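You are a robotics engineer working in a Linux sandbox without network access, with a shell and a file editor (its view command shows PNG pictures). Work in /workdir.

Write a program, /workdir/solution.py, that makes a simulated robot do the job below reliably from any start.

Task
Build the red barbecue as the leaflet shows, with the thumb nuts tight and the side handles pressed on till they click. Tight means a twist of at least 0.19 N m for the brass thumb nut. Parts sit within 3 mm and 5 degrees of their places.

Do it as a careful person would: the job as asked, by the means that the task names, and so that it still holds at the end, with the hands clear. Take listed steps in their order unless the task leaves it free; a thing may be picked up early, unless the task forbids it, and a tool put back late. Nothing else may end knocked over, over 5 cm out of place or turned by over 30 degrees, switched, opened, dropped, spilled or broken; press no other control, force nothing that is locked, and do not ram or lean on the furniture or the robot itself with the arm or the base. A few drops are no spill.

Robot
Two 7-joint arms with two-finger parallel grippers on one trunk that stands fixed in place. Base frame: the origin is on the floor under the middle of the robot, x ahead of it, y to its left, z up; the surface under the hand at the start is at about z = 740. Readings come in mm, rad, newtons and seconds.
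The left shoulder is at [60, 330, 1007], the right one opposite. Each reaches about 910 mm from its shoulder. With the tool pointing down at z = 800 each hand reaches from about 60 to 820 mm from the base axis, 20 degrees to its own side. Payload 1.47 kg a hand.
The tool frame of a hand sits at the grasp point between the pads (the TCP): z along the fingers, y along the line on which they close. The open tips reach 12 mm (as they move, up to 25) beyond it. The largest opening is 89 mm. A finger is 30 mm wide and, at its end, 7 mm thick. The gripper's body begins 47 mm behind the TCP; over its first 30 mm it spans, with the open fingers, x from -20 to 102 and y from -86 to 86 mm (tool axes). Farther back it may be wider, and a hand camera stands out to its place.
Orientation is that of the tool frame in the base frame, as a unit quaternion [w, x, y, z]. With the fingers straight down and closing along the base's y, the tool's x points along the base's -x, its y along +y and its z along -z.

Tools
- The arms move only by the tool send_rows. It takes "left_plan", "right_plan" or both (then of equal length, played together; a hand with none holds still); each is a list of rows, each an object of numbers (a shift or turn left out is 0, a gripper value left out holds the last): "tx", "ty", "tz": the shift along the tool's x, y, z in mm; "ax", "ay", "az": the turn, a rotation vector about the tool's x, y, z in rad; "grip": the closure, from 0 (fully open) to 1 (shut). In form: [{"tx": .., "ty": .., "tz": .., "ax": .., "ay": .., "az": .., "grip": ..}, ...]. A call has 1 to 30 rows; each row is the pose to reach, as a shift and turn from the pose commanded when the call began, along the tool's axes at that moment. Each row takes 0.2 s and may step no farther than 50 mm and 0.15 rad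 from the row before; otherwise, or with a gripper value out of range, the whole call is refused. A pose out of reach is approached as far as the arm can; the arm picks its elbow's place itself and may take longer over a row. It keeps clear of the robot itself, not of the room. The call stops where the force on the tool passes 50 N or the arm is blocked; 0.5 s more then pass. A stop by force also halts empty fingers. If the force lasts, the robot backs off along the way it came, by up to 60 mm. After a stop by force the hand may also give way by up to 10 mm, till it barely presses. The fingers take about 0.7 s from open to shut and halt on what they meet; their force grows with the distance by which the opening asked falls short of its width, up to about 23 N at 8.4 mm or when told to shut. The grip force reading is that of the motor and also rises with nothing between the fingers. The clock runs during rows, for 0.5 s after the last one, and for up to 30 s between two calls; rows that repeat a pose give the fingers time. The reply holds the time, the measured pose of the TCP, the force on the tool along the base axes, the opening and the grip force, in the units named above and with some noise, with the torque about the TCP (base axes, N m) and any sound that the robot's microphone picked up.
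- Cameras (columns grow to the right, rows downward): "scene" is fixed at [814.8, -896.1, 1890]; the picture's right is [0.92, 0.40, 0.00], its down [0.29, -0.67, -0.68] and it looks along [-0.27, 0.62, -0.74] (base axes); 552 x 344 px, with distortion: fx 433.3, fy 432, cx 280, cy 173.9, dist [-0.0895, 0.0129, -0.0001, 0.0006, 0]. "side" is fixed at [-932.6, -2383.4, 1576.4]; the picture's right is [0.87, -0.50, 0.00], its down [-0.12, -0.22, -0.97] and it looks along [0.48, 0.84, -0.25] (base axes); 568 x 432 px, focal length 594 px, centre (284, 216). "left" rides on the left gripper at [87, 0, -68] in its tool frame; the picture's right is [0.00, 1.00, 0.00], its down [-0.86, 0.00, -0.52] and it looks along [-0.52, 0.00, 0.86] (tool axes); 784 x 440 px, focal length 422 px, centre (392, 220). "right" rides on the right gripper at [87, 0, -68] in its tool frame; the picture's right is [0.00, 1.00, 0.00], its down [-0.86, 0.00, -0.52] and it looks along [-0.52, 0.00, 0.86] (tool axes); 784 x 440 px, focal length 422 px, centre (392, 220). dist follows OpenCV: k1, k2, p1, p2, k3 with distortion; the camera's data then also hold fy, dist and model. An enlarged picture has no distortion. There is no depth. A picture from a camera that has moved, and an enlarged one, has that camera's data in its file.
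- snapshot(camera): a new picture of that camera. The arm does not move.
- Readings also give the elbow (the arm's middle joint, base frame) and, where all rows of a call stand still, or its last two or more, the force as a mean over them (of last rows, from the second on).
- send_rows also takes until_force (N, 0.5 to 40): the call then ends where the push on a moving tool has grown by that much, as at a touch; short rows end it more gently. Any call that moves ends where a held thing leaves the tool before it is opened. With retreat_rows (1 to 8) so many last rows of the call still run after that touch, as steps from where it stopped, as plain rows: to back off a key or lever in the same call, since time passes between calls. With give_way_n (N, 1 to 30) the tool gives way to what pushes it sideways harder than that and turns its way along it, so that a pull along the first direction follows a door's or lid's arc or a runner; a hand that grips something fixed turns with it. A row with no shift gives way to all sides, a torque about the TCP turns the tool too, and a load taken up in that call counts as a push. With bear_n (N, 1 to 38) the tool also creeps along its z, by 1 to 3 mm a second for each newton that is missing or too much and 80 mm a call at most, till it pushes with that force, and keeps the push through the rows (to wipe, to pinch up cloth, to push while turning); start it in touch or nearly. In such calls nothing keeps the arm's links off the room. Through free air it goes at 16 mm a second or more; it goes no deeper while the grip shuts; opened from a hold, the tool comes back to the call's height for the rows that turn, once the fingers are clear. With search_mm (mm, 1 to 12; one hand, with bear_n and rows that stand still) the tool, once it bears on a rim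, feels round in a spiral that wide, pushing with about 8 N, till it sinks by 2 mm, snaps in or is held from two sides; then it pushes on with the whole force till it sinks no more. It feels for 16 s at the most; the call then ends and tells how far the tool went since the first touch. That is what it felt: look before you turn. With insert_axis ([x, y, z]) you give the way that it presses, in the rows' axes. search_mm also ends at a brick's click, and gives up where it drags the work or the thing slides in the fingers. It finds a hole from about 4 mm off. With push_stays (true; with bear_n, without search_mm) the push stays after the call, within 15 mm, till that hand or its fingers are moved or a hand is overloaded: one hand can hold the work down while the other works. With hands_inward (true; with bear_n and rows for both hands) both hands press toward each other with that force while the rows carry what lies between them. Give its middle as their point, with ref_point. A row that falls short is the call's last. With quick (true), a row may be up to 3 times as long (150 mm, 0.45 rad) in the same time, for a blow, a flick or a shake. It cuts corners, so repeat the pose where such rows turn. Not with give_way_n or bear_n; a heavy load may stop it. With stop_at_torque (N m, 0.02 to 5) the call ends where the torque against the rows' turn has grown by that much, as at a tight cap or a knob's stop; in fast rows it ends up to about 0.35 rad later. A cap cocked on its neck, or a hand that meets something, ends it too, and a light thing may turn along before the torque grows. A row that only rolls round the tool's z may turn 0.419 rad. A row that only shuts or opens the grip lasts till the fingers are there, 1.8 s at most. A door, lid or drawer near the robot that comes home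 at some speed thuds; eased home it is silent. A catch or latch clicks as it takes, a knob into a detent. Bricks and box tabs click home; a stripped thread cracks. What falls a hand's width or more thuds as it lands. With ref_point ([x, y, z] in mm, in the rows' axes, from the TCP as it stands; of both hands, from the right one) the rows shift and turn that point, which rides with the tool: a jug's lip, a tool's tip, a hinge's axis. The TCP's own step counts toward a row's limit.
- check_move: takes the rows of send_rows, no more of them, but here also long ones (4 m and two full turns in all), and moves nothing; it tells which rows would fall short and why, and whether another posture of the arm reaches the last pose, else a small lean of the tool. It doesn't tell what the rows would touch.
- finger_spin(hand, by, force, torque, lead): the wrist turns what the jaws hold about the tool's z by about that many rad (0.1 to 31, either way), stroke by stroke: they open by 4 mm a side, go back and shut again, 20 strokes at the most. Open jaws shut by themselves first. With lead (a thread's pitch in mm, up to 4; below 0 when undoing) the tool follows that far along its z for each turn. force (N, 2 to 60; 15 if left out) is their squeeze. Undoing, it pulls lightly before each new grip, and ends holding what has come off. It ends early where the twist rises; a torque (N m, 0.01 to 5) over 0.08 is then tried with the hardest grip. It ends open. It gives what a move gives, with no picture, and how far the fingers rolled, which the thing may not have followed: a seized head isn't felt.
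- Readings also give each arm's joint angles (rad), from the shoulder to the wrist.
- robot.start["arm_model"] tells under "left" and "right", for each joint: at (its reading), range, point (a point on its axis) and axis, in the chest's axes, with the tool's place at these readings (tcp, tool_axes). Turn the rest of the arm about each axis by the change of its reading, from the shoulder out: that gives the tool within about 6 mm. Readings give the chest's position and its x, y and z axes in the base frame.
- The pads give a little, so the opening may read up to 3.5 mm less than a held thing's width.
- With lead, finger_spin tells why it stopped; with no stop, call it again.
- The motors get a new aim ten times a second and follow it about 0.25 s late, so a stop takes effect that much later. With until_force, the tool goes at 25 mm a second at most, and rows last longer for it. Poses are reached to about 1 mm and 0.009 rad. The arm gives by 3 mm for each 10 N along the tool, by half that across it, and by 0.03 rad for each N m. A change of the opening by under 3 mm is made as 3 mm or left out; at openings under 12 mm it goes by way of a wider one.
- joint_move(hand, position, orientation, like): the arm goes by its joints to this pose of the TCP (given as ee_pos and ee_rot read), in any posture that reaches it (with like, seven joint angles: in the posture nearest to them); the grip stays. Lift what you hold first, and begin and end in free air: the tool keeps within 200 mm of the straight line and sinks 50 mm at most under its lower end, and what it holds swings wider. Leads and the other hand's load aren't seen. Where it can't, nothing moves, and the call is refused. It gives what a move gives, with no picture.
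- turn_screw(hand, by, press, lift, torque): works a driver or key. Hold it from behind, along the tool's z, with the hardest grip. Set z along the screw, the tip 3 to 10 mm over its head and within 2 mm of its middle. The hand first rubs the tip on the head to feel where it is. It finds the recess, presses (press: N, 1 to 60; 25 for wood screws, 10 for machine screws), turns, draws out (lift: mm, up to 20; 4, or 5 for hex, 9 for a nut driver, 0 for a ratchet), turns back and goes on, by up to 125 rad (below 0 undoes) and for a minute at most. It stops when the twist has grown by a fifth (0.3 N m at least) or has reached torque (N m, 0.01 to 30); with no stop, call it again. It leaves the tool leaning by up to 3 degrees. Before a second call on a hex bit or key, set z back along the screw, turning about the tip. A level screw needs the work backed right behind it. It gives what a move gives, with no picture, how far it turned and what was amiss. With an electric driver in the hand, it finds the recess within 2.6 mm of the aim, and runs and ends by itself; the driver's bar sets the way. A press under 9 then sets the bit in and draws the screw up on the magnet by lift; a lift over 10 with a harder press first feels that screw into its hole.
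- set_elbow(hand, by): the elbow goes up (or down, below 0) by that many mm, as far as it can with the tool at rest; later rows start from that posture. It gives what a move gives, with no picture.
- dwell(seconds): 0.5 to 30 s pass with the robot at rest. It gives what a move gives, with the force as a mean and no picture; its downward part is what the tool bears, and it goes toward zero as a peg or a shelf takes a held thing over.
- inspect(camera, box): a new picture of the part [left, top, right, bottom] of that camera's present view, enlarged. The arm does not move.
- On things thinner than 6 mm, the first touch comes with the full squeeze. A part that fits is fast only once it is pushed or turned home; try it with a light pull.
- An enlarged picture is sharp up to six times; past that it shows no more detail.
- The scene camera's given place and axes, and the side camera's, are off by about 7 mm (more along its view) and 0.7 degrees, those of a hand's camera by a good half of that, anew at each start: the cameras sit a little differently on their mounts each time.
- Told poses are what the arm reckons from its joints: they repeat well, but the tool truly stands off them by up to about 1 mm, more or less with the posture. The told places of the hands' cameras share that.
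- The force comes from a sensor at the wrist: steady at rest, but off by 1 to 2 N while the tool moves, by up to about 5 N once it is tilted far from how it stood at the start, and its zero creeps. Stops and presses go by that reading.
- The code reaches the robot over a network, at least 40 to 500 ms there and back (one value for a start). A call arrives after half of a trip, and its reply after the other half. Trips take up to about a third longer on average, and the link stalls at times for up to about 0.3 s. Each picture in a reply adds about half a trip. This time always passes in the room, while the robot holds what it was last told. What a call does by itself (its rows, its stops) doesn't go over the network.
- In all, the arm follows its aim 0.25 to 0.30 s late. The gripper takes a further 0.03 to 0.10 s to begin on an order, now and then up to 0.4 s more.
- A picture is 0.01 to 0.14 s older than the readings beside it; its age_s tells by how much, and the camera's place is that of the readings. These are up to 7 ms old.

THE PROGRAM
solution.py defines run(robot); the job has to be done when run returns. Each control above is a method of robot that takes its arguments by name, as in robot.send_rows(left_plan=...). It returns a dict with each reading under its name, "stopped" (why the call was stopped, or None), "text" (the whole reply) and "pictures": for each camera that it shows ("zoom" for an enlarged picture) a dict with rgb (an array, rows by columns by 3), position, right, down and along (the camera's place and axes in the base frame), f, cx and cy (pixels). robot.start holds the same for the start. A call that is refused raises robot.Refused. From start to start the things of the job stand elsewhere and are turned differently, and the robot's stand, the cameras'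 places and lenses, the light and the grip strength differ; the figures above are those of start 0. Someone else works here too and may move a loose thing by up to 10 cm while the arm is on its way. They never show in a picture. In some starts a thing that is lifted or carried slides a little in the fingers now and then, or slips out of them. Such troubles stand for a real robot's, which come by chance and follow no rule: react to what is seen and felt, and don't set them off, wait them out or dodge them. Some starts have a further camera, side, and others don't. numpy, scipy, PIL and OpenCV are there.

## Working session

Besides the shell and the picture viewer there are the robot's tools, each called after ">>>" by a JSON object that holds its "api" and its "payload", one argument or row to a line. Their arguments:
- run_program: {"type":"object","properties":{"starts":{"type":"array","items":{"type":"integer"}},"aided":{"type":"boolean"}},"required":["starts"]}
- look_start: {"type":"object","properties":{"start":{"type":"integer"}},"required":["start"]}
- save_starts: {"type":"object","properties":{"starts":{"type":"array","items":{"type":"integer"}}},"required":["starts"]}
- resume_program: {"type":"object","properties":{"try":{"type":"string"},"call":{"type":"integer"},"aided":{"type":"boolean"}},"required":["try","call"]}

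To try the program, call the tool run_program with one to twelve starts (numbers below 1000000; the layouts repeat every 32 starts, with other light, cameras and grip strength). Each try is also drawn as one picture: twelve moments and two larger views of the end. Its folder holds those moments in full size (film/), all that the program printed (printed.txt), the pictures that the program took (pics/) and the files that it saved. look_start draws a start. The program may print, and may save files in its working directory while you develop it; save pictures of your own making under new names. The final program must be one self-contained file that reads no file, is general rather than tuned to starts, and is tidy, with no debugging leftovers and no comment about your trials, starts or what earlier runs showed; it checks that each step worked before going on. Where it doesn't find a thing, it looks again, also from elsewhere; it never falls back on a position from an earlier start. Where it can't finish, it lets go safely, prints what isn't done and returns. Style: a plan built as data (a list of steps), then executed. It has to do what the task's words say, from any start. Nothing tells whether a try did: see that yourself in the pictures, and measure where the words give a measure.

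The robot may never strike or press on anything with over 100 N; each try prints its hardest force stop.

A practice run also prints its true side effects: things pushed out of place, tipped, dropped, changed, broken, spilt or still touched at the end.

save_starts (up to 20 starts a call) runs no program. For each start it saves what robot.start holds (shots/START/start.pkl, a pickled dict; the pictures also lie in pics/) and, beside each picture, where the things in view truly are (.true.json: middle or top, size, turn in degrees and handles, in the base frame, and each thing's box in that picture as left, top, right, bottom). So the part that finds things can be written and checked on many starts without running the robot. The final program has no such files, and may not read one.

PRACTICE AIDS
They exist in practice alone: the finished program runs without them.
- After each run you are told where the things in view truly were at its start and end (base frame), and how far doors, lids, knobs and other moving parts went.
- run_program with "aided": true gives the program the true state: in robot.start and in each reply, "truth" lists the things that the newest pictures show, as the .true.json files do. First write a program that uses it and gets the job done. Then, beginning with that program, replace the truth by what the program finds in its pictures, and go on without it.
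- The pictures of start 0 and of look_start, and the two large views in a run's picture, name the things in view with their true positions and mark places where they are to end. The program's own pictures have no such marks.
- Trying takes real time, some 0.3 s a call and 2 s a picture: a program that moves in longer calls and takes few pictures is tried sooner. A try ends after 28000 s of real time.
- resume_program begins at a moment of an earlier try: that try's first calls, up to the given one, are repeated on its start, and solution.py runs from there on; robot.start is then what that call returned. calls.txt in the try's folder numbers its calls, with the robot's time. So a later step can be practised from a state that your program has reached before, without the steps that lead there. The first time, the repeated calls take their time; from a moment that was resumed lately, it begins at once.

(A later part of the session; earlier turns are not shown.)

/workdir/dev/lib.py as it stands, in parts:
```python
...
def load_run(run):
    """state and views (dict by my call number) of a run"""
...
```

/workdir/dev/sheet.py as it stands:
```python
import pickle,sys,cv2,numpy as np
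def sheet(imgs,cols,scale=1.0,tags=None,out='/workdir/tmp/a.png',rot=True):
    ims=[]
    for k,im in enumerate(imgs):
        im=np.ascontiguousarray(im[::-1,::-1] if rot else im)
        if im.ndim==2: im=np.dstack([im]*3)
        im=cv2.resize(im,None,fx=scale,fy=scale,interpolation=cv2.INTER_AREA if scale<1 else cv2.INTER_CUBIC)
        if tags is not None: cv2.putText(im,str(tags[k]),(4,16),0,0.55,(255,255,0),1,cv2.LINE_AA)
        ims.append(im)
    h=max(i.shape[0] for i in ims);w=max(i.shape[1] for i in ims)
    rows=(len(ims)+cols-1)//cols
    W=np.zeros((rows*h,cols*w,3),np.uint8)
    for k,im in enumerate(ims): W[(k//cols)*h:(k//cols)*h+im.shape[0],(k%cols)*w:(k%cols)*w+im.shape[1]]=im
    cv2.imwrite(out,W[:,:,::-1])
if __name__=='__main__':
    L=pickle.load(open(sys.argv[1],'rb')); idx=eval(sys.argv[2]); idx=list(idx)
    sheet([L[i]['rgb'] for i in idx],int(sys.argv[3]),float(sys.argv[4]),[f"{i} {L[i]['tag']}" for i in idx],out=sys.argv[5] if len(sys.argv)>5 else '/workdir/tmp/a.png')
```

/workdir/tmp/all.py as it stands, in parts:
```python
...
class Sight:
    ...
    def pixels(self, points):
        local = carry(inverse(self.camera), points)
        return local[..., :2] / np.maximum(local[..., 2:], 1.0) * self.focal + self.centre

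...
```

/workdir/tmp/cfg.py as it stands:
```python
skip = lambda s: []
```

```bash
cd /workdir && cat src/85_plan.py; cat dev/hooks.py; cat dev/x_run.py
```

```text
# ---------------------------------------------------------------------------------------------
# The plan
# ---------------------------------------------------------------------------------------------

@dataclass(eq=False)
class Step:
    """A part, its seat in the firebox's frame, and how it is fastened there."""
    name: str
    kind: Kind
    seat: np.ndarray
    fastening: str = None


def row(kind, names, x, ys, z, yaw=0.0, fastening=None):
    return [Step(f"{name} {kind.name}".strip(), kind, flat(x, y, z, yaw), fastening) for name, y in zip(names, ys)]


THREE = ("left", "middle", "right")
PLAN = [
    *row(BURNER, THREE, STUD_X, BAYS, BURNER_SEAT),
    *row(NUT, THREE, STUD_X, BAYS, BURNER_SEAT + TAB, fastening="screw"),
    *row(CHANNEL, HANDS, 12, (59, -59), 58.8, np.pi / 2),
    *row(TENT, THREE, 0, BAYS, 81),
    *row(GRATE, THREE[::-1], 0, BAYS[::-1], 104.8),
    *row(HANDLE, HANDS, 0, (209, -209), 79, fastening="click"),
    *row(CUP, [""], -102, [-212], 47),
    *row(POST, HANDS, 112, (192, -192), 75),
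    *row(RACK, [""], 112, [0], 183, np.pi / 2),
]
MOST_TRIES = 10
STANDOFF = {None: 0.0, "screw": 8.0, "click": 11.0}     # how high over its seat a part rests before it is fastened


class Builder(Fastener):
    """Carries out the plan."""

    def choose_way(self, step, later):
        """The next way for a part of the step, and whether that leads to the step's seat."""
        goal = self.firebox.pose @ step.seat
        halts = [self.firebox.pose @ other.seat for other in later if other.kind is step.kind and not other.fastening]
        turners = self.turners(goal) if step.fastening == "screw" else ()
        parts = sorted((part for part in self.parts if part.kind is step.kind and not part.step),
                       key=lambda part: -part.middle()[1] * step.seat[1, 3])
        if not parts:
            raise Trouble(f"no {step.kind.name} is to be seen")
        self.way, direct = self.next_way(parts, goal, turners, halts)
        if step.kind is NUT:
            self.inspect_nut(self.way.part)
            self.way, direct = self.next_way([self.way.part], goal, turners, halts)
        return self.way, direct

    def mount(self, step, later):
        """Moves a part to the step's seat and fastens it, or else to where that is easier."""
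        way, direct = self.choose_way(step, later)
        hand, part, seat = way.hand, way.part, inverse(self.firebox.pose) @ way.end
        if way.dragged:
            self.drag(way)
            return
        if seat[2, 3] < 30:
            self.take(way)
            self.put_down(hand, way.end)
            return
        self.post_lookout(way)
        self.take(way)
        self.heard = ""
        self.seat(hand, seat, STANDOFF[step.fastening])
        if step.fastening == "screw":
            self.start_thread(hand)
        if step.fastening == "click":
            self.click(hand, part, (16.0, 26.0))
        self.let_go(hand)
        part.step = step if direct else None
        if step.fastening == "screw":
            self.screw(hand, part)
        self.rise_from(hand, part)
        if part.fastened or not step.fastening:
            self.check_seated(hand, part, seat)

    def fasten(self, step, part):
        """Fastens a part that was left loose in its seat."""
        if step.fastening == "click":
            hand = self.press(part)
        else:
            part.step = None
            self.inspect_nut(part)
            if misfit(part, self.firebox.pose @ step.seat, STANDOFF["screw"]) > TOLERANCE:
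                return
            part.step, hand = step, self.reach_round(part)
            self.screw(hand, part)
            self.rise_from(hand, part)
        self.check_seated(hand, part, step.seat)

    def check_seated(self, hand, part, seat):
        """Leaves the part with its step only if the pictures show it in its seat."""
        step, part.step = part.step, None
        part.pose = nearest_alike(part, self.firebox.pose @ seat)
        self.measure(hand, part, SEATED, part.pose @ pose((part.model.low + part.model.high) / 2))
        if misfit(part, self.firebox.pose @ seat) < TOLERANCE:
            part.step = step

    def done(self, step):
        return any(part.step is step and (part.fastened or not step.fastening) for part in self.parts)

    def advance(self, step):
        self.lookout = None
        part = next((part for part in self.parts if part.step is step), None)
        if part:
            self.fasten(step, part)
        else:
            self.mount(step, self.open_steps()[1:])

    def open_steps(self):
        return [step for step in PLAN if not self.done(step)]

    def free_hands(self):
        """Puts down what the hands hold, and lifts them clear."""
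        for hand, (part, _) in list(self.held.items()):
            self.load(hand)
            if self.grips(hand, part.kind):
                self.move(hand, raised(self.aim[hand], part.kind.lead + 5), step=4.0, until_force=18)
                places = (self.stance(hand, part, spot, self.way.hold)[1] for spot in self.free_spots(part))
                self.put_down(hand, next((place for place in places if place is not None), self.way.start))
            else:
                del self.held[hand]
                self.parts.remove(part)
        for hand in HANDS:
            if self.aim[hand][2, 3] < TABLE_Z + 150:
                self.grip(hand, self.opening(hand) + PLAY)
                self.move(hand, raised(self.aim[hand], 60), step=5.0, until_force=18)

    def recover(self):
        self.free_hands()
        self.look_again((self.way.part if self.way else self.firebox).middle())

    def persist(self, action, *arguments):
        """Does something and, after any trouble, gets ready to go on."""
        try:
            action(*arguments)
        except Trouble as trouble:
            print(f"Trying again, because {trouble}.")
            for _ in range(2):
                with contextlib.suppress(Trouble):
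                    return self.recover()
            self.recover()

    def build(self):
        self.survey()
        tries = collections.Counter()
        while self.open_steps():
            step = self.open_steps()[0]
            tries[step] += 1
            if tries[step] > MOST_TRIES:
                raise Trouble(f"the {step.name} wasn't fitted in {MOST_TRIES} tries")
            self.persist(self.advance, step)

    def withdraw(self):
        with contextlib.suppress(Trouble):
            self.free_hands()
        with contextlib.suppress(Trouble):
            self.go_home()


def run(robot):
    builder = Builder(robot)
    try:
        builder.build()
    except Trouble as trouble:
        print(f"Stopping, because {trouble}.")
    builder.withdraw()
    undone = [step.name for step in builder.open_steps()]
    print(f"Not done: {', '.join(undone)}." if undone else "The barbecue is built.")


# ---- development hooks (never part of the final program) ----
import pickle, time, os, json, traceback
np.set_printoptions(suppress=True, linewidth=200, precision=2)
_LOG = open('dev.txt', 'w'); _T0 = time.time(); _N = [0]; _VIEWS = []; _FITS = []; _QUIET = [True]; _TRACE = []
import builtins
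def say(*a): builtins.print(f'[{_N[0]}]', *a, file=_LOG, flush=True)
def tw(M): return twist_of(M) * [1, 1, 1, 1e3, 1e3, 1e3]
_call = Arms.call
def _logged_call(self, control, **k):
    try: r = _call(self, control, **k)
    except Trouble as e: say('REFUSED', e); raise
    _N[0] += 1
    _TRACE.append((_N[0], control, {a: b for a, b in k.items() if not a.endswith('_plan')}, {a: b for a, b in r.items() if a != 'pictures'}))
    extra = ' / '.join(l for l in r['text'].split('\n') if not l.startswith(('left_', 'right_', 'chest', 'time', 'left joints', 'right joints', 'stopped in row')))[:400]
    stop = str(r.get('stopped')).split('; the commanded')[0]
    if (r.get('stopped') and 'changed by as much' not in stop) or control not in ('send_rows', 'snapshot', 'inspect', 'joint_move') or 'bear_n' in k or any(w in r['text'] for w in ('reach', 'sound', 'heard', 'click', 'thud')):
        say(control, 'stopped:', stop, '|', extra, *[('T', r[h + '_ft_torque'], self.force(h), self.opening(h)) for h in HANDS if 'stop_at_torque' in k and h + '_plan' in k], *[(h, self.force(h).round(1), self.tool(h)[2, 3]) for h in HANDS if 'bear_n' in k and h + '_plan' in k])
    return r
Arms.call = _logged_call
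_snap = Bench.snap
def _logged_snap(self, hand, zoom_on=None):
    v = _snap(self, hand, zoom_on); v.n = _N[0]; v.zoom = zoom_on is not None
    _VIEWS.append(dict(n=v.n, hand=hand, zoom=v.zoom, opening=self.opening(hand), tool=self.tool(hand), other=(self.tool(OTHER[hand]), self.opening(OTHER[hand])), told=v.told, focal=v.focal, centre=v.centre)); return v
Bench.snap = _logged_snap
_travel = Bench.travel
def _logged_travel(self, hand, goal):
    _travel(self, hand, goal)
    _QUIET[0] or say('travel', hand, goal[:3, 3].round(), 'err', np.round(apart(goal, self.tool(hand)), 3), 'q', self.joints(hand).round(1))
Bench.travel = _logged_travel
def part_list(b): return [(p.kind.name, p.pose, PLAN.index(p.step) if p.step and (p.fastened or not p.step.fastening) else None) for p in b.parts]
def save_state(b, **more):
    pickle.dump(dict(views=_VIEWS, fits=_FITS, trace=_TRACE, mounts=b.mounts, firebox=b.firebox and b.firebox.pose, table=b.table and b.table.pose, leaflet=b.leaflet and b.leaflet.pose, board=b.board and b.board.pose, parts=part_list(b), **more), open('state.pkl', 'wb'))
def start_number(): return int(os.getcwd().split('start')[-1])
KBN = {k.name: k for k in KINDS}
def restore(b, S):
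    b.mounts = S['mounts']; b.firebox = Thing(FIREBOX, S['firebox']); b.table = Thing(TABLE, S['table']); b.leaflet = Thing(LEAFLET, S['leaflet']); b.board = S['board'] is not None and Thing(BOARD, S['board']) or None
    def step_of(n, T, m):
        if m is True: return min((s for s in PLAN if s.kind.name == n), key=lambda s: apart(b.firebox.pose @ s.seat, T)[0])
        return None if m is None or m is False else PLAN[m]
    b.parts = [Part(KBN[n].model, T, KBN[n], step_of(n, T, m), step_of(n, T, m) is not None) for n, T, m in S['parts']]; b.aim = S['aim']
    b.held = {h: (b.parts[i], T) for h, (i, T) in S.get('held', {}).items()}
    if S.get('way') is not None: b.way = Way(0, b.parts[S['way'][0]], *S['way'][1:])
_CK = {}
def checkpoint(b, note):
    _CK[_N[0]] = dict(n=_N[0], note=note, time=b.state['time'], aim=dict(b.aim), mounts=b.mounts, firebox=b.firebox.pose, table=b.table.pose, leaflet=b.leaflet.pose, board=b.board and b.board.pose, parts=part_list(b),
                      held={h: (b.parts.index(p), T) for h, (p, T) in b.held.items()}, way=(b.parts.index(b.way.part), b.way.hand, b.way.hold, b.way.start, b.way.end) if b.way and b.way.part in b.parts else None)
    pickle.dump(_CK, open('ck.pkl', 'wb')); say('===', note, 't %.0f cpu %.0f real %.0f' % (b.state['time'], time.process_time(), time.time() - _T0)); save_state(b)
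def resumed(b):
    """the checkpoint named in tmp/resume.txt (run folder, key), if this is a resumed try"""
    if b.state['time'] < 1: return None
    run, k = open('/workdir/tmp/resume.txt').read().split(); S = pickle.load(open(f'/workdir/runs/{run}/ck.pkl', 'rb'))[int(k)]
    restore(b, S); _N[0] = S['n']; say('resumed', run, k, S['time'], b.state['time']); return S
def wrap_method(cls, name, after):
    old = getattr(cls, name)
    def new(self, *a, **k):
        r = old(self, *a, **k); after(self, r, *a, **k); return r
    setattr(cls, name, new)
def F(b, hand): return 'F', b.force(hand).round(1), 'w', b.opening(hand)
def name_of(thing): return getattr(getattr(thing, 'kind', None), 'name', 'firebox' if thing.model is FIREBOX else '-')
_locate = locate
def locate(thing, views, blockers, spread, bounds, frame):
    r = _locate(thing, views, blockers, spread, bounds, frame)
    say('   loc', name_of(thing), [v.n for v in views], '%.2f/%.2f' % (r.match, r.weakest), 'moved', tw(inverse(frame) @ r.pose @ inverse(thing.pose) @ frame).round(1))
    _FITS.append(dict(ns=[v.n for v in views], cams=[v.camera for v in views], kind=[k.name for k in KINDS if k.model is thing.model], before=[v.before and v.before.n for v in views], start=thing.pose, pose=r.pose, frame=frame, doubt=(spread, bounds),
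                      blockers=[(name_of(t), t.pose) for t in blockers if name_of(t) != '-']))
    return r
_fit_nut = fit_nut
def fit_nut(*a):
    r = _fit_nut(*a); say('   fit_nut %.2f/%.2f' % (r.match, r.weakest), r.pose[:3, 3].round(1), 'tilt %.2f' % tilt_of(r.pose)); return r
_misfit = misfit
def misfit(part, seat, standoff=0.0):
    r = _misfit(part, seat, standoff); say('   misfit %.1f' % r, tw(inverse(nearest_alike(part, seat)) @ part.pose).round(1)); return r
wrap_method(Planner, 'next_way', lambda b, r, *a: say('WAY', r[0].hand, 'cost %.2f' % r[0].cost, 'lean %.2f' % np.arcsin((r[0].start @ r[0].hold)[2, 0]), 'from', r[0].start[:3, 3].round(), 'to', r[0].end[:3, 3].round(), 'direct' if r[1] else 'DRAG' if r[0].dragged else 'HALT'))
wrap_method(Handler, 'take', lambda b, r, way: say('took', *F(b, way.hand)))
wrap_method(Fastener, 'screw', lambda b, r, hand, *a: say('screwed', *F(b, hand), 't', b.state['time']))
wrap_method(Fastener, 'start_thread', lambda b, r, hand, *a: say('thread', r, *F(b, hand), b.tool(hand)[2, 3]))
wrap_method(Surveyor, 'find_parts', lambda b, r, *a: say('missing', [(k.name, b.missing(k)) for k in KINDS if b.missing(k)]))
_review = Surveyor.review
def review(b, views):
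    before = list(b.parts); _review(b, views); say('review lost', [(p.kind.name, p.middle().round()) for p in before if p not in b.parts])
Surveyor.review = review

_CFG = {}; exec(open('/workdir/tmp/cfg.py').read(), _CFG)
_survey, _advance, _recover, _withdraw, _run = Builder.survey, Builder.advance, Builder.recover, Builder.withdraw, run
def survey(b):
    S = resumed(b)
    if S is None: _survey(b)
    _QUIET[0] = False
    for k in _CFG['skip'](start_number()): _SKIP.add(PLAN[k])
    exec(open('/workdir/tmp/pre.txt').read(), {**globals(), 'b': b})
    if S and S.get('note', '').startswith('TROUBLE'): b.recover()
_SKIP = set(); _done = Builder.done
def advance(b, step):
    checkpoint(b, f'STEP {PLAN.index(step)} {step.name}')
    try: _advance(b, step)
    except Trouble as e: checkpoint(b, f'TROUBLE {e}'); raise
def recover(b):
    try: _recover(b)
    except Trouble as e: say('TROUBLE IN RECOVERY', e); raise
def withdraw(b):
    if b.table: checkpoint(b, 'END')
    _withdraw(b); save_state(b)
Builder.survey, Builder.advance, Builder.recover, Builder.withdraw = survey, advance, recover, withdraw
Builder.done = lambda b, step: step in _SKIP or _done(b, step)
def print(*a): say('PRINT', *a)
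def run(robot):
    try: _run(robot)
    except Exception: say(traceback.format_exc())
    import resource; say('memory', resource.getrusage(0).ru_maxrss // 1024)
```

```bash
cd /workdir && cat dev/x_drop.py; cat dev/lib.py; cat dev/offb.py; cat tmp/reg2.py; cat tmp/show2.py; cat tmp/crop.py; nproc; free -m
```

```text
# dev experiment: pictures of parts that have been let fall on their way
def run(robot):
    b = Builder(robot); s = start_number(); rng = np.random.default_rng(s); drops = []
    try:
        b.survey(); checkpoint(b, 'SURVEYED')
        order = [BURNER, CHANNEL, HANDLE, TENT, POST, CUP, GRATE, RACK, NUT, CHANNEL, HANDLE, BURNER]
        for k in range(8):
            kind = order[(s * 5 + k) % len(order)]
            try:
                step = rng.choice([t for t in PLAN if t.kind is kind]); goal = b.firebox.pose @ step.seat
                parts = [p for p in b.parts if p.kind is kind]
                if not parts: continue
                if kind is NUT: b.inspect_nut(parts[0]); parts = parts[:1]
                way = b.best_way(parts, goal, {})
                if not way.part: way = b.best_way(parts, parts[0].pose, {}, limit=3)
                if not way.part: continue
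                b.way = way; hand = way.hand; b.take(way); part = way.part
                a = b.aim[hand]; top = b.tool_for(hand, way.end, hover_height(part, way.end)); a = raised(a, max(top[2, 3] - a[2, 3], 0))
                share = rng.uniform(0.05, 0.9); at = between(a, top, share); d = unit((top - a)[:3, 3] + 1e-3)
                if rng.random() < 0.4: at = raised(at, 15) @ pose(turn=(rng.choice([-0.7, 0.7]), 0, 0))
                b.travel(hand, at)
                b.send(hand, [pose(d * 30 * i) @ at for i in (1, 2, 3)], [0, kind.width + 20, kind.width + 20])
                del b.held[hand]; b.parts.remove(part); spot = (at @ inverse(way.hold) @ pose((kind.model.low + kind.model.high) / 2))[:3, 3]
                b.move(hand, raised(b.aim[hand], 60))
                b.call("send_rows", left_plan=[{"grip": 1.0}], right_plan=[{"grip": 1.0}])
                points = carry(b.table.pose, area((0, 0), TABLE.high[:2] - 10, 10, 40)); points = points[np.linalg.norm((points - spot)[:, :2], axis=1) < 220]
                points[(np.abs(carry(inverse(b.firebox.pose), points)[:, :2]) < (170, 200)).all(1), 2] = TABLE_Z + 115
                fb, b.firebox = b.firebox, None; keep = b.parts; n0 = _N[0]
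                things = b.things; b.firebox = fb
                blockers = [fb, b.leaflet]; views = []
                lack = np.full(len(points), 2.4)
                for _ in range(5):
                    def worth(sight): return sight.shows(points, blockers) * unit(sight.camera[:3, 3] - points)[:, 2] ** 2
                    def fault(sight):
                        ray = unit(sight.camera[:3, 3] - target)
                        return 6 * (1 - worth(sight) @ lack / lack.sum()) + 2 * sum(max(0, 0.5 - np.linalg.norm(ray - unit(v.camera[:3, 3] - target))) for v in views)
                    target = (points * lack[:, None] ** 2).sum(0) / (lack ** 2).sum()
                    views.append(b.look(target, (400,), fault)); lack = (lack - worth(views[-1])).clip(0.05)
                drops.append(dict(kind=kind.name, spot=spot, ns=[v.n for v in views], parts=part_list(b), start=way.start)); say('DROP', kind.name, spot.round(), [v.n for v in views])
            except Trouble as e:
                say('TROUBLE', kind.name, e)
                with contextlib.suppress(Trouble): b.free_hands()
                b.held.clear()
            save_state(b, drops=drops)
    except Exception: say(traceback.format_exc())
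    save_state(b, drops=drops)
import pickle,json,glob,os,sys,time
exec(compile(''.join(open(f).read() for f in sorted(glob.glob('/workdir/src/*.py'))),'/workdir/tmp/all.py','exec'))
open('/workdir/tmp/all.py','w').write(''.join(open(f).read() for f in sorted(glob.glob('/workdir/src/*.py'))))
sys.path.insert(0,'/workdir/dev')
from sheet import sheet
np.set_printoptions(suppress=True,linewidth=200,precision=2)
def truth(s): return json.load(open(f'/workdir/shots/{s%32}/pics/000_scene.true.json'))['things']
def truthF(s):
    t=[t for t in truth(s) if 'firebox' in t['name']][0]
    return flat(*t['centre'][:2],740,np.radians(t['yaw']+90))@flat(15,8.5)
def logviews(run,mounts=None):
    L=pickle.load(open(f'/workdir/runs/{run}/log.pkl','rb'))
    return [View(p,p['hand'],p['reading'][p['hand']+'_gripper_width'] if 'reading' in p else 88,np.eye(4) if mounts is None else mounts[p['hand']]) for p in L]
def draw(view,things,blockers=(),scale=1,im=None,col=(0,255,0)):
    if im is None: im=cv2.resize(view.rgb,None,fx=scale,fy=scale,interpolation=cv2.INTER_CUBIC)
    for t in things:
        P,T=visible_edges(t,view,[b for b in blockers if b is not t],5000)
        for u,v in zip(view.pixels(P-T*.3),view.pixels(P+T*.3)):
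            cv2.line(im,tuple((((u+.5)*scale-.5)*16).astype(int)),tuple((((v+.5)*scale-.5)*16).astype(int)),col,1,cv2.LINE_AA,4)
    return im
def tw(M): return twist_of(M)*[1,1,1,1e3,1e3,1e3]
def load_run(run):
    """state and views (dict by my call number) of a run"""
    d=glob.glob(f'/workdir/runs/{run}*')[0]; S=pickle.load(open(d+'/state.pkl','rb'))
    fs=[f for f in sorted(glob.glob(d+'/pics/*.png'),key=lambda f:int(os.path.basename(f).split('_')[0])) if not os.path.basename(f).startswith('000')]
    fs=fs[len(fs)-len(S['views']):]
    class Lazy(dict):
        def __missing__(self,n):
            k=[v['n'] for v in S['views']].index(n); v=S['views'][k]; T=v['told']
            pic=dict(rgb=np.ascontiguousarray(cv2.imread(fs[k])[:,:,::-1]),position=T[:3,3],right=T[:3,0],down=T[:3,1],along=T[:3,2],f=v['focal'],cx=v['centre'][0]+.5,cy=v['centre'][1]+.5)
            w=View(pic,v['hand'],S['mounts'][v['hand']],[Thing(gripper_model(round(v['opening']),False),v.get('tool',T@inverse(CAMERA_IN_TOOL)))]+([Thing(gripper_model(round(v['other'][1]),True),v['other'][0])] if 'other' in v else [])); w.n=n; w.file=fs[k]; self[n]=w; return w
    S['ns']=[v['n'] for v in S['views']]
    return S,Lazy()
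def replay(S,W,n):
    """thing, views, blockers, record of the part's locate that used view n"""
    K={k.name:k for k in KINDS}; f=[f for f in S['fits'] if n in f['ns'] and f['kind']][-1]
    views=[W[m] for m in f['ns']]
    for v,c in zip(views,f['cams']): v.camera=c
    for v,m in zip(views,f.get('before',[])): v.before=m and W[m]
    bl=[]
    for name,T in f['blockers']: bl+=[Thing(FIREBOX,T),Thing(KNOBS,T)] if name=='firebox' else [Part(K[name].model,T,K[name])]
    bl+=[Thing(LEAFLET,S['leaflet'])]
    k=K[f['kind'][0]]; return Part(k.model,f['start'],k),views,bl,f
"""offline Builder at a checkpoint of a run"""
exec(open('/workdir/dev/lib.py').read())
KBN = {k.name: k for k in KINDS}
class FakeRobot:
    class Refused(Exception): pass
    def __init__(self, start): self.start = start
def builder_at(run, key, upto=None):
    d = glob.glob(f'/workdir/runs/{run}*')[0]; CK = pickle.load(open(d + '/ck.pkl', 'rb')); S = CK[key]; st = {}
    for n, c, k, r in pickle.load(open(d + '/state.pkl', 'rb'))['trace']:
        if n <= (upto or key): st.update(r)
    b = Builder(FakeRobot(st))
    b.mounts = S['mounts']; b.firebox = Thing(FIREBOX, S['firebox']); b.table = Thing(TABLE, S['table']); b.leaflet = Thing(LEAFLET, S['leaflet']); b.board = S['board'] is not None and Thing(BOARD, S['board']) or None
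    b.parts = [Part(KBN[n].model, T, KBN[n], None if m is None else PLAN[m], m is not None) for n, T, m in S['parts']]
    if upto is None: b.aim = S['aim']
    b.held = {h: (b.parts[i], T) for h, (i, T) in S.get('held', {}).items()}
    return b
def nm(b, t): return getattr(getattr(t, 'kind', None), 'name', None) or {id(FIREBOX): 'firebox', id(KNOBS): 'knobs', id(LEAFLET): 'leaflet', id(BOARD): 'board', id(WALL_AND_SHELF): 'wall', id(PEDESTAL): 'pedestal'}[id(t.model)]
def why(b, hand, tool, joints=None):
    joints, strain = (joints, 0) if joints is not None else best_posture(hand, tool)
    if joints is None: return 'no posture'
    g = b.gripper(hand, tool); limb = limb_points(hand, joints)
    return 'strain %.2f' % strain, [(nm(b, t), round(clearance(g, [t], 30))) for t in b.obstacles() if clearance(g, [t], 30) < 30], 'limb', [(nm(b, t), round(t.distance(limb, 100) - 62)) for t in b.obstacles() if t.distance(limb, 100) < 92 and t not in b.pedestals], 'off', round(b.elbow_room(hand, tool, joints))
exec(open('/workdir/dev/lib.py').read())
K={k.name:k for k in KINDS}
for run in sys.argv[1:]:
    S,W=load_run(run); TR={n:r for n,c,k,r in S['trace']}; rows=[]; t0=time.time(); tj=0
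    FF=[f for f in S['fits'] if not f['kind']][:64]; F0=FF[0]['start']
    for f in FF[::2]:
        fb=Thing(FIREBOX,f['start']); parts=[Part(K[n].model,T,K[n]) for n,T in f['blockers'] if n!='firebox']
        cur=S['fits'][min([i for i,g in enumerate(S['fits']) if g is f][0]+1,len(S['fits'])-1)]
        seated=[p for p in parts if not np.allclose(p.pose[:3,3],cur['start'][:3,3],atol=6) and min(misfit(p,fb.pose@s.seat) for s in PLAN if s.kind is p.kind)<4]
        t1=time.time(); A=joined(fb,*seated); tj+=time.time()-t1
        bl=[p for p in parts if p not in seated]+[Thing(LEAFLET,S['leaflet']),Thing(KNOBS,F0)]; line=''; res=[]
        for n,c in zip(f['ns'],f['cams']):
            v=W[n]; v.camera=c
            r=locate(A,[v],bl,*STANDING,A.pose); r2=fit(A.at(r.pose),[v],bl,(1,1,1,.003,.003,.003),(1.5,.8,.4),v.camera); res.append((r,r2))
            line+=' | %d%s n%d %.2f>%.2f %s'%(n,v.hand[0],len(visible_edges(A,v,bl)[0]),r.match,r2.match,(carry(r2.pose,cur['pose'][:3,3]@np.eye(3)*0+carry(inverse(F0),cur['pose'][:3,3]))-cur['pose'][:3,3]).round(1))
        rows.append((min(r[1].match for r in res),line.replace('  ',' ').replace('[ ','[')))
    print(run,'%.2f s each, join %.2f'%((time.time()-t0)/len(rows),tj/len(rows)),' '.join('%d'%(100*r[0]) for r in rows))
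    for r in rows[-12:] if len(sys.argv)==2 else sorted(rows)[:3]: print(r[1])
exec(open('/workdir/dev/lib.py').read())
# show2.py RUN:n ... : views with the last part fit that used them and the firebox of that fit
K={k.name:k for k in KINDS}; ims=[]; R={}
for a in sys.argv[1:]:
    run,n=a.split(':'); plain=n.endswith('p'); n=int(n.rstrip('p'))
    if run not in R: R[run]=load_run(run)
    S,W=R[run]; v=W[n]; im=v.rgb.copy()
    if not plain:
        t,views,bl,f=replay(S,W,n); t=t.at(f['pose']); fb=[b for b in bl if b.model is FIREBOX]
        im=draw(v,fb,bl+[t],im=im,col=(0,160,255)); im=draw(v,[t],bl,im=im)
    im=cv2.resize(im,(784,440)); cv2.putText(im,str(n),(5,20),0,.7,(255,255,0),2); ims.append(im)
while len(ims)%2: ims.append(ims[0]*0)
cv2.imwrite('/workdir/tmp/a.png',np.vstack([np.hstack(ims[i:i+2]) for i in range(0,len(ims),2)])[:,:,::-1])
exec(open('/workdir/dev/lib.py').read())
# crop.py RUN:n:x0,y0,x1,y1[:scale] ...
ims=[];R={}
for a in sys.argv[1:]:
    run,n,*rest=a.split(':')
    if run not in R: R[run]=load_run(run)
    im=R[run][1][int(n)].rgb
    if rest: x0,y0,x1,y1=map(int,rest[0].split(',')); im=im[y0:y1,x0:x1]
    s=min(520/im.shape[1],400/im.shape[0]); im=cv2.resize(im,None,fx=s,fy=s,interpolation=cv2.INTER_CUBIC); t=np.zeros((400,520,3),np.uint8); t[:im.shape[0],:im.shape[1]]=im; cv2.putText(t,n,(5,20),0,.7,(255,255,0),2); ims.append(t)
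while len(ims)%3: ims.append(ims[0]*0)
cv2.imwrite('/workdir/tmp/a.png',np.vstack([np.hstack(ims[i:i+3]) for i in range(0,len(ims),3)])[:,:,::-1])
2
               total        used        free      shared  buff/cache   available
Mem:            3984         356        3444          13         420        3628
Swap:              0           0           0
```

```bash
cd /workdir && for r in runs/036_*; do echo == $r; grep -E "DROP|TROUBLE|Traceback" $r/dev.txt | cut -c1-170; done
```

```text
== runs/036_start218
[66] DROP side handle [725.   8. 885.] [56, 59, 61, 63, 66]
[89] DROP burner [ 549. -216.  902.] [81, 83, 85, 87, 89]
[112] DROP burner [ 443. -301.  902.] [103, 105, 108, 110, 112]
[138] DROP flame channel [470. 100. 880.] [129, 131, 133, 136, 138]
[164] DROP side handle [689. 146. 885.] [153, 156, 158, 162, 164]
[188] DROP heat tent [ 596. -181.  883.] [180, 182, 184, 186, 188]
[212] DROP rack post [658. -41. 955.] [204, 206, 208, 210, 212]
[221] TROUBLE grease cup the right arm has no clear way to [ 870. -367.  927.]
== runs/036_start219
[74] DROP heat tent [ 530. -252.  883.] [64, 67, 70, 72, 74]
[97] DROP rack post [ 626. -212.  957.] [89, 91, 93, 95, 97]
[120] DROP grease cup [ 745. -296.  917.] [112, 114, 116, 118, 120]
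[143] DROP grate [388. 303. 880.] [135, 137, 139, 141, 143]
[166] DROP warming rack [289. -11. 968.] [157, 159, 162, 164, 166]
[196] DROP thumb nut [ 582. -208.  902.] [187, 190, 192, 194, 196]
[203] TROUBLE flame channel the fingers met something on their way round the flame channel
[216] TROUBLE side handle the left arm has no clear way to [711. 483. 924.]
== runs/036_start220
[78] DROP thumb nut [ 458. -307.  881.] [67, 69, 72, 76, 78]
[102] DROP flame channel [463.  86. 900.] [93, 95, 97, 99, 102]
[126] DROP side handle [639. 212. 885.] [118, 120, 122, 124, 126]
[149] DROP burner [ 407. -172.  902.] [141, 143, 145, 147, 149]
[174] DROP burner [466.  89. 902.] [164, 166, 168, 171, 174]
[196] DROP flame channel [463. 273. 880.] [188, 190, 192, 194, 196]
[219] DROP heat tent [624. -40. 883.] [211, 213, 215, 217, 219]
== runs/036_start221
[69] DROP flame channel [379. 265. 880.] [61, 63, 65, 67, 69]
[94] DROP side handle [661. 396. 905.] [84, 86, 90, 92, 94]
[119] DROP heat tent [ 704. -255.  901.] [109, 111, 114, 117, 119]
[144] DROP rack post [612.  28. 954.] [136, 138, 140, 142, 144]
[156] TROUBLE grease cup the right arm has no clear way to [ 787. -179.  942.]
[186] DROP grate [483. 369. 899.] [177, 179, 181, 183, 186]
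[223] DROP thumb nut [ 547. -267.  881.] [209, 212, 216, 221, 223]
== runs/036_start222
[66] DROP grate [522. 260. 880.] [58, 60, 62, 64, 66]
[96] DROP thumb nut [584. -27. 881.] [87, 89, 91, 93, 96]
[120] DROP flame channel [467. 232. 880.] [111, 114, 116, 118, 120]
[142] DROP side handle [677. 399. 885.] [134, 136, 138, 140, 142]
[165] DROP burner [ 391. -193.  902.] [157, 159, 161, 163, 165]
[191] DROP burner [475. -51. 883.] [181, 183, 185, 189, 191]
[197] TROUBLE flame channel the fingers met something on their way round the flame channel
== runs/036_start223
[115] DROP burner [ 424. -165.  883.] [107, 109, 111, 113, 115]
[136] DROP burner [ 420. -204.  883.] [128, 130, 132, 134, 136]
[139] TROUBLE side handle the side handle isn't where it was
[166] DROP heat tent [ 569. -204.  901.] [156, 158, 160, 162, 166]
[191] DROP rack post [ 435. -357.  935.] [183, 185, 187, 189, 191]
[212] DROP grease cup [ 500. -164.  894.] [204, 206, 208, 210, 212]
[233] DROP grate [422. 389. 899.] [225, 227, 229, 231, 233]
== runs/036_start224
[67] DROP rack post [ 495. -184.  935.] [57, 60, 62, 65, 67]
[71] TROUBLE grease cup the grease cup isn't where it was
[95] DROP grate [596. 596. 880.] [87, 89, 91, 93, 95]
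[125] DROP thumb nut [ 342. -163.  881.] [117, 119, 121, 123, 125]
[148] DROP flame channel [357. 334. 900.] [140, 142, 144, 146, 148]
[171] DROP side handle [545. 384. 909.] [163, 165, 167, 169, 171]
[196] DROP burner [356. -61. 902.] [188, 190, 192, 194, 196]
== runs/036_start225
[69] DROP flame channel [456.  87. 880.] [60, 63, 65, 67, 69]
[92] DROP side handle [706. 319. 885.] [83, 86, 88, 90, 92]
[115] DROP burner [ 458. -146.  883.] [107, 109, 111, 113, 115]
[136] DROP burner [ 459. -290.  883.] [128, 130, 132, 134, 136]
[148] TROUBLE flame channel the left arm has no clear way to [ 403. -127.  920.]
[166] TROUBLE heat tent the right arm has no clear way to [ 641. -228.  911.]
[194] DROP rack post [ 675. -272.  935.] [186, 188, 190, 192, 194]
== runs/036_start226
[75] DROP side handle [626. 177. 885.] [66, 69, 71, 73, 75]
[98] DROP heat tent [519. -58. 883.] [90, 92, 94, 96, 98]
[127] DROP rack post [ 536. -235.  957.] [114, 116, 118, 125, 127]
[151] DROP grease cup [485. -90. 894.] [143, 145, 147, 149, 151]
[173] DROP grate [437. 367. 880.] [165, 167, 169, 171, 173]
[197] DROP warming rack [356. 132. 968.] [188, 191, 193, 195, 197]
[226] DROP thumb nut [ 462. -144.  881.] [216, 219, 221, 223, 226]
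[251] DROP flame channel [317. -78. 900.] [241, 244, 246, 248, 251]
== runs/036_start227
[135] DROP warming rack [473.  86. 968.] [125, 128, 130, 133, 135]
[164] DROP thumb nut [ 430. -323.  881.] [153, 156, 160, 162, 164]
[189] DROP flame channel [386. 271. 900.] [179, 182, 184, 187, 189]
[212] DROP side handle [717. 465. 906.] [204, 206, 208, 210, 212]
[237] DROP burner [534.  38. 883.] [227, 230, 232, 235, 237]
[261] DROP burner [ 459. -186.  902.] [251, 254, 256, 258, 261]
```

```bash
cd /workdir && cat > tmp/drops.py <<'E'
exec(open('/workdir/dev/lib.py').read())
# drops.py RUN... : a crop round each drop in the most central view
ims=[]
for run in sys.argv[1:]:
    S,W=load_run(run)
    for i,d in enumerate(S['drops']):
        spot=d['spot'].copy(); spot[2]=780
        n=min(d['ns'],key=lambda n:np.linalg.norm(W[n].pixels(spot[None])[0]-(392,170)))
        im=cv2.resize(W[n].rgb,(522,293),interpolation=cv2.INTER_AREA); p=W[n].pixels(spot[None])[0]*2/3
        cv2.circle(im,tuple(p.astype(int)),4,(0,255,0),1)
        cv2.putText(im,f"{run[-3:]}.{i} {d['kind']} {n}",(5,20),0,.6,(255,255,0),2); ims.append(im)
while len(ims)%3: ims.append(ims[0]*0)
cv2.imwrite('/workdir/tmp/a.png',np.vstack([np.hstack(ims[i:i+3]) for i in range(0,len(ims),3)])[:,:,::-1])
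E
python3 tmp/drops.py 036_start218 036_start226
```

```text
(no output)
```

View /workdir/tmp/a.png

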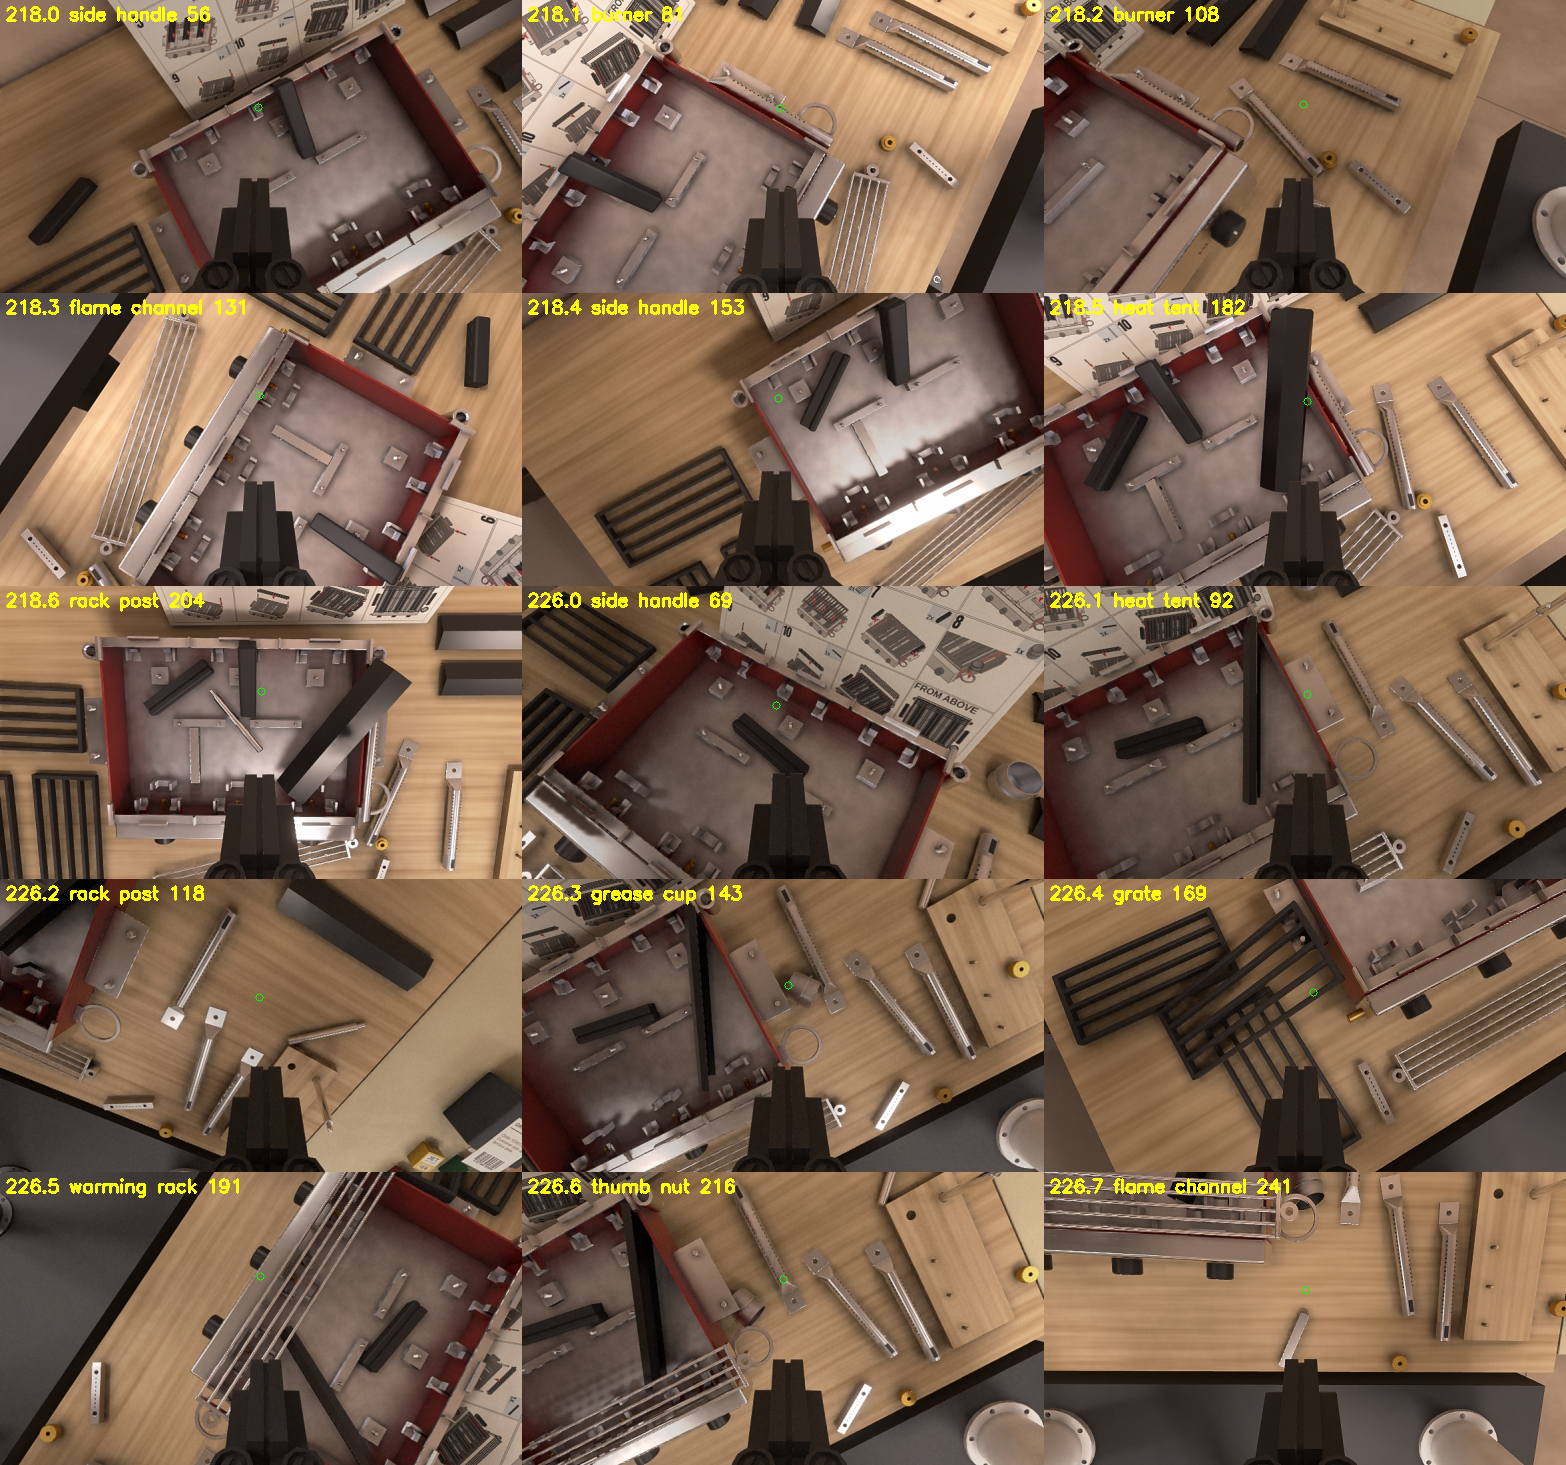

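```bash
cd /workdir && cat tmp/sum.sh; for r in runs/03[2-5]_*; do echo "== $r $(grep -c '=== STEP' $r/dev.txt)"; grep -E "=== TROUBLE|TROUBLE IN" $r/dev.txt | cut -c1-150 | head -8; done
```

```text
#!/bin/bash
# sum.sh RUN : troubles and ends of a batch
cd /workdir; for d in runs/$1*; do echo "## $d $(grep -h 'END\|memory' $d/dev.txt | sed 's/=== //' | tr '\n' ' ')"
awk '/=== STEP/{step=$4} /TROUBLE|PRINT (Stop|Not)|Traceback|Error|HALT|DRAG|review lost \[\(|missing \[\(/{print step": "$0}' $d/dev.txt | sed 's/stopped in row/row/; s/; the commanded pose.*//; s/np.float64//g; s/array//g; s/  */ /g; s/=== TROUBLE/T/; s/ t [0-9]* cpu.*//; s/arm was stopped on its way//' | cut -c1-${2:-150} | head -${3:-25}; done
== runs/032_start130 45
[337] === TROUBLE the fingers didn't close on the flame channel t 994 cpu 73 real 1138
[453] === TROUBLE the fingertips didn't meet the heat tent t 1172 cpu 86 real 1329
[458] TROUBLE IN RECOVERY the right arm has no clear way to [ 736. -270. 1054.]
[461] === TROUBLE the right arm has no clear way to [ 853. -273.  846.] t 1187 cpu 89 real 1344
[466] TROUBLE IN RECOVERY the right arm has no clear way to [ 736. -270. 1054.]
[469] === TROUBLE the right arm has no clear way to [ 853. -273.  846.] t 1202 cpu 92 real 1359
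[472] TROUBLE IN RECOVERY the right arm has no clear way to [ 736. -270. 1054.]
[475] === TROUBLE the right arm has no clear way to [ 853. -273.  846.] t 1213 cpu 95 real 1370
== runs/032_start131 24
[104] === TROUBLE the burner isn't where it was t 199 cpu 34 real 234
[543] === TROUBLE the left arm has no clear way to [742. 591. 820.] t 1369 cpu 103 real 1516
== runs/032_start133 25
[97] === TROUBLE the fingers didn't close on the burner t 219 cpu 34 real 246
[529] === TROUBLE the left arm has no clear way to [714. 541. 819.] t 1501 cpu 75 real 1592
[542] === TROUBLE the left arm has no clear way to [714. 541. 818.] t 1528 cpu 78 real 1617
[555] === TROUBLE the left arm has no clear way to [714. 541. 818.] t 1555 cpu 80 real 1641
[568] === TROUBLE the left arm has no clear way to [714. 541. 818.] t 1583 cpu 82 real 1667
[581] === TROUBLE the left arm has no clear way to [714. 540. 819.] t 1610 cpu 85 real 1691
== runs/032_start135 40
[113] === TROUBLE the right arm was stopped on its way: stopped in row 3 (right hand): the held thing left the tool; the commanded pose is now the mea
[170] === TROUBLE the thumb nut doesn't go into its seat t 304 cpu 45 real 347
[443] === TROUBLE the right arm was stopped on its way: stopped in row 6 (right hand): the held thing left the tool; the commanded pose is now the mea
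[459] === TROUBLE the right arm was stopped on its way: stopped in row 5 (right hand): the held thing left the tool; the commanded pose is now the mea
[516] === TROUBLE the right arm has no clear way to [ 807. -301.  844.] t 1298 cpu 79 real 1454
[527] === TROUBLE the right arm has no clear way to [ 807. -301.  843.] t 1313 cpu 81 real 1468
[538] === TROUBLE the right arm has no clear way to [ 807. -301.  842.] t 1330 cpu 84 real 1484
[549] === TROUBLE the right arm has no clear way to [ 807. -301.  843.] t 1348 cpu 86 real 1504
== runs/033_start164 0
== runs/033_start168 0
== runs/033_start169 0
== runs/033_start170 0
== runs/033_start171 0
== runs/033_start172 0
== runs/033_start173 0
== runs/033_start174 0
== runs/033_start175 0
== runs/033_start176 0
== runs/033_start177 0
== runs/033_start178 0
== runs/034_start170 0
== runs/034_start204 0
== runs/034_start209 0
== runs/034_start211 0
== runs/034_start212 0
== runs/034_start213 0
== runs/034_start214 0
== runs/034_start215 0
== runs/034_start216 0
== runs/034_start217 0
== runs/035_start170 22
[222] === TROUBLE the left arm was stopped on its way: stopped in row 4 (left hand): the held thing left the tool; the commanded pose is now the measu
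[245] === TROUBLE the left arm was stopped on its way: stopped in row 5 (left hand): the held thing left the tool; the commanded pose is now the measu
== runs/035_start204 6
[246] === TROUBLE the right arm has no clear way to [ 338. -570.  938.] t 772 cpu 48 real 812
[251] TROUBLE IN RECOVERY the right arm has no clear way to [ 483. -491. 1054.]
[256] TROUBLE IN RECOVERY the right arm has no clear way to [ 483. -491. 1054.]
[261] TROUBLE IN RECOVERY the right arm has no clear way to [ 483. -491. 1054.]
== runs/035_start209 24
[504] === TROUBLE the grate isn't where it should be t 1340 cpu 106 real 1470
== runs/035_start211 25
[366] === TROUBLE the flame channel isn't where it was t 1086 cpu 83 real 1166
== runs/035_start212 23
[209] === TROUBLE the thumb nut isn't where it was t 510 cpu 50 real 581
[390] === TROUBLE the left arm was stopped on its way: stopped (left hand): the held thing left the tool; the commanded pose is now the measured one t
[443] === TROUBLE the flame channel doesn't go into its seat t 1197 cpu 86 real 1272
[547] === TROUBLE the left arm was stopped on its way: stopped in row 3 (left hand): the held thing left the tool; the commanded pose is now the measu
[642] === TROUBLE the heat tent doesn't go into its seat t 1563 cpu 112 real 1672
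[747] === TROUBLE the heat tent doesn't go into its seat t 1767 cpu 127 real 1930
[828] === TROUBLE the left arm was stopped on its way: stopped in row 5 (left hand): the held thing left the tool; the commanded pose is now the measu
[929] === TROUBLE the heat tent doesn't go into its seat t 2106 cpu 161 real 2314
== runs/035_start213 13
[82] === TROUBLE the right arm was stopped on its way: stopped (right hand): the held thing left the tool; the commanded pose is now the measured one 
[161] === TROUBLE no burner is to be seen t 314 cpu 45 real 375
[178] === TROUBLE the burner isn't where it was t 349 cpu 48 real 405
[191] === TROUBLE the burner isn't where it was t 370 cpu 50 real 425
[204] === TROUBLE the burner isn't where it was t 391 cpu 51 real 447
[217] === TROUBLE the burner isn't where it was t 412 cpu 52 real 467
[230] === TROUBLE the burner isn't where it was t 434 cpu 54 real 491
[243] === TROUBLE the burner isn't where it was t 456 cpu 55 real 510
== runs/035_start214 13
[139] === TROUBLE the thumb nut isn't where it was t 266 cpu 48 real 322
[219] === TROUBLE the thumb nut isn't where it was t 411 cpu 67 real 479
[297] === TROUBLE the thumb nut isn't where it was t 553 cpu 86 real 648
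[356] === TROUBLE no thumb nut is to be seen t 652 cpu 95 real 778
[407] === TROUBLE no thumb nut is to be seen t 738 cpu 102 real 910
[461] === TROUBLE no thumb nut is to be seen t 832 cpu 111 real 1034
[512] === TROUBLE no thumb nut is to be seen t 912 cpu 118 real 1135
== runs/035_start215 15
[335] === TROUBLE the firebox isn't where it was t 1112 cpu 67 real 1289
[394] === TROUBLE no thumb nut is to be seen t 1231 cpu 75 real 1388
[446] === TROUBLE no thumb nut is to be seen t 1326 cpu 83 real 1475
[494] === TROUBLE no thumb nut is to be seen t 1420 cpu 91 real 1563
[549] === TROUBLE no thumb nut is to be seen t 1525 cpu 100 real 1660
[597] === TROUBLE no thumb nut is to be seen t 1616 cpu 108 real 1752
[650] === TROUBLE no thumb nut is to be seen t 1719 cpu 117 real 1848
[698] === TROUBLE no thumb nut is to be seen t 1823 cpu 125 real 1936
== runs/035_start216 24
[509] === TROUBLE the left arm was stopped on its way: stopped in row 5 (left hand): the held thing left the tool; the commanded pose is now the measu
[686] === TROUBLE the warming rack isn't where it was t 1877 cpu 121 real 1873
== runs/035_start217 22
```

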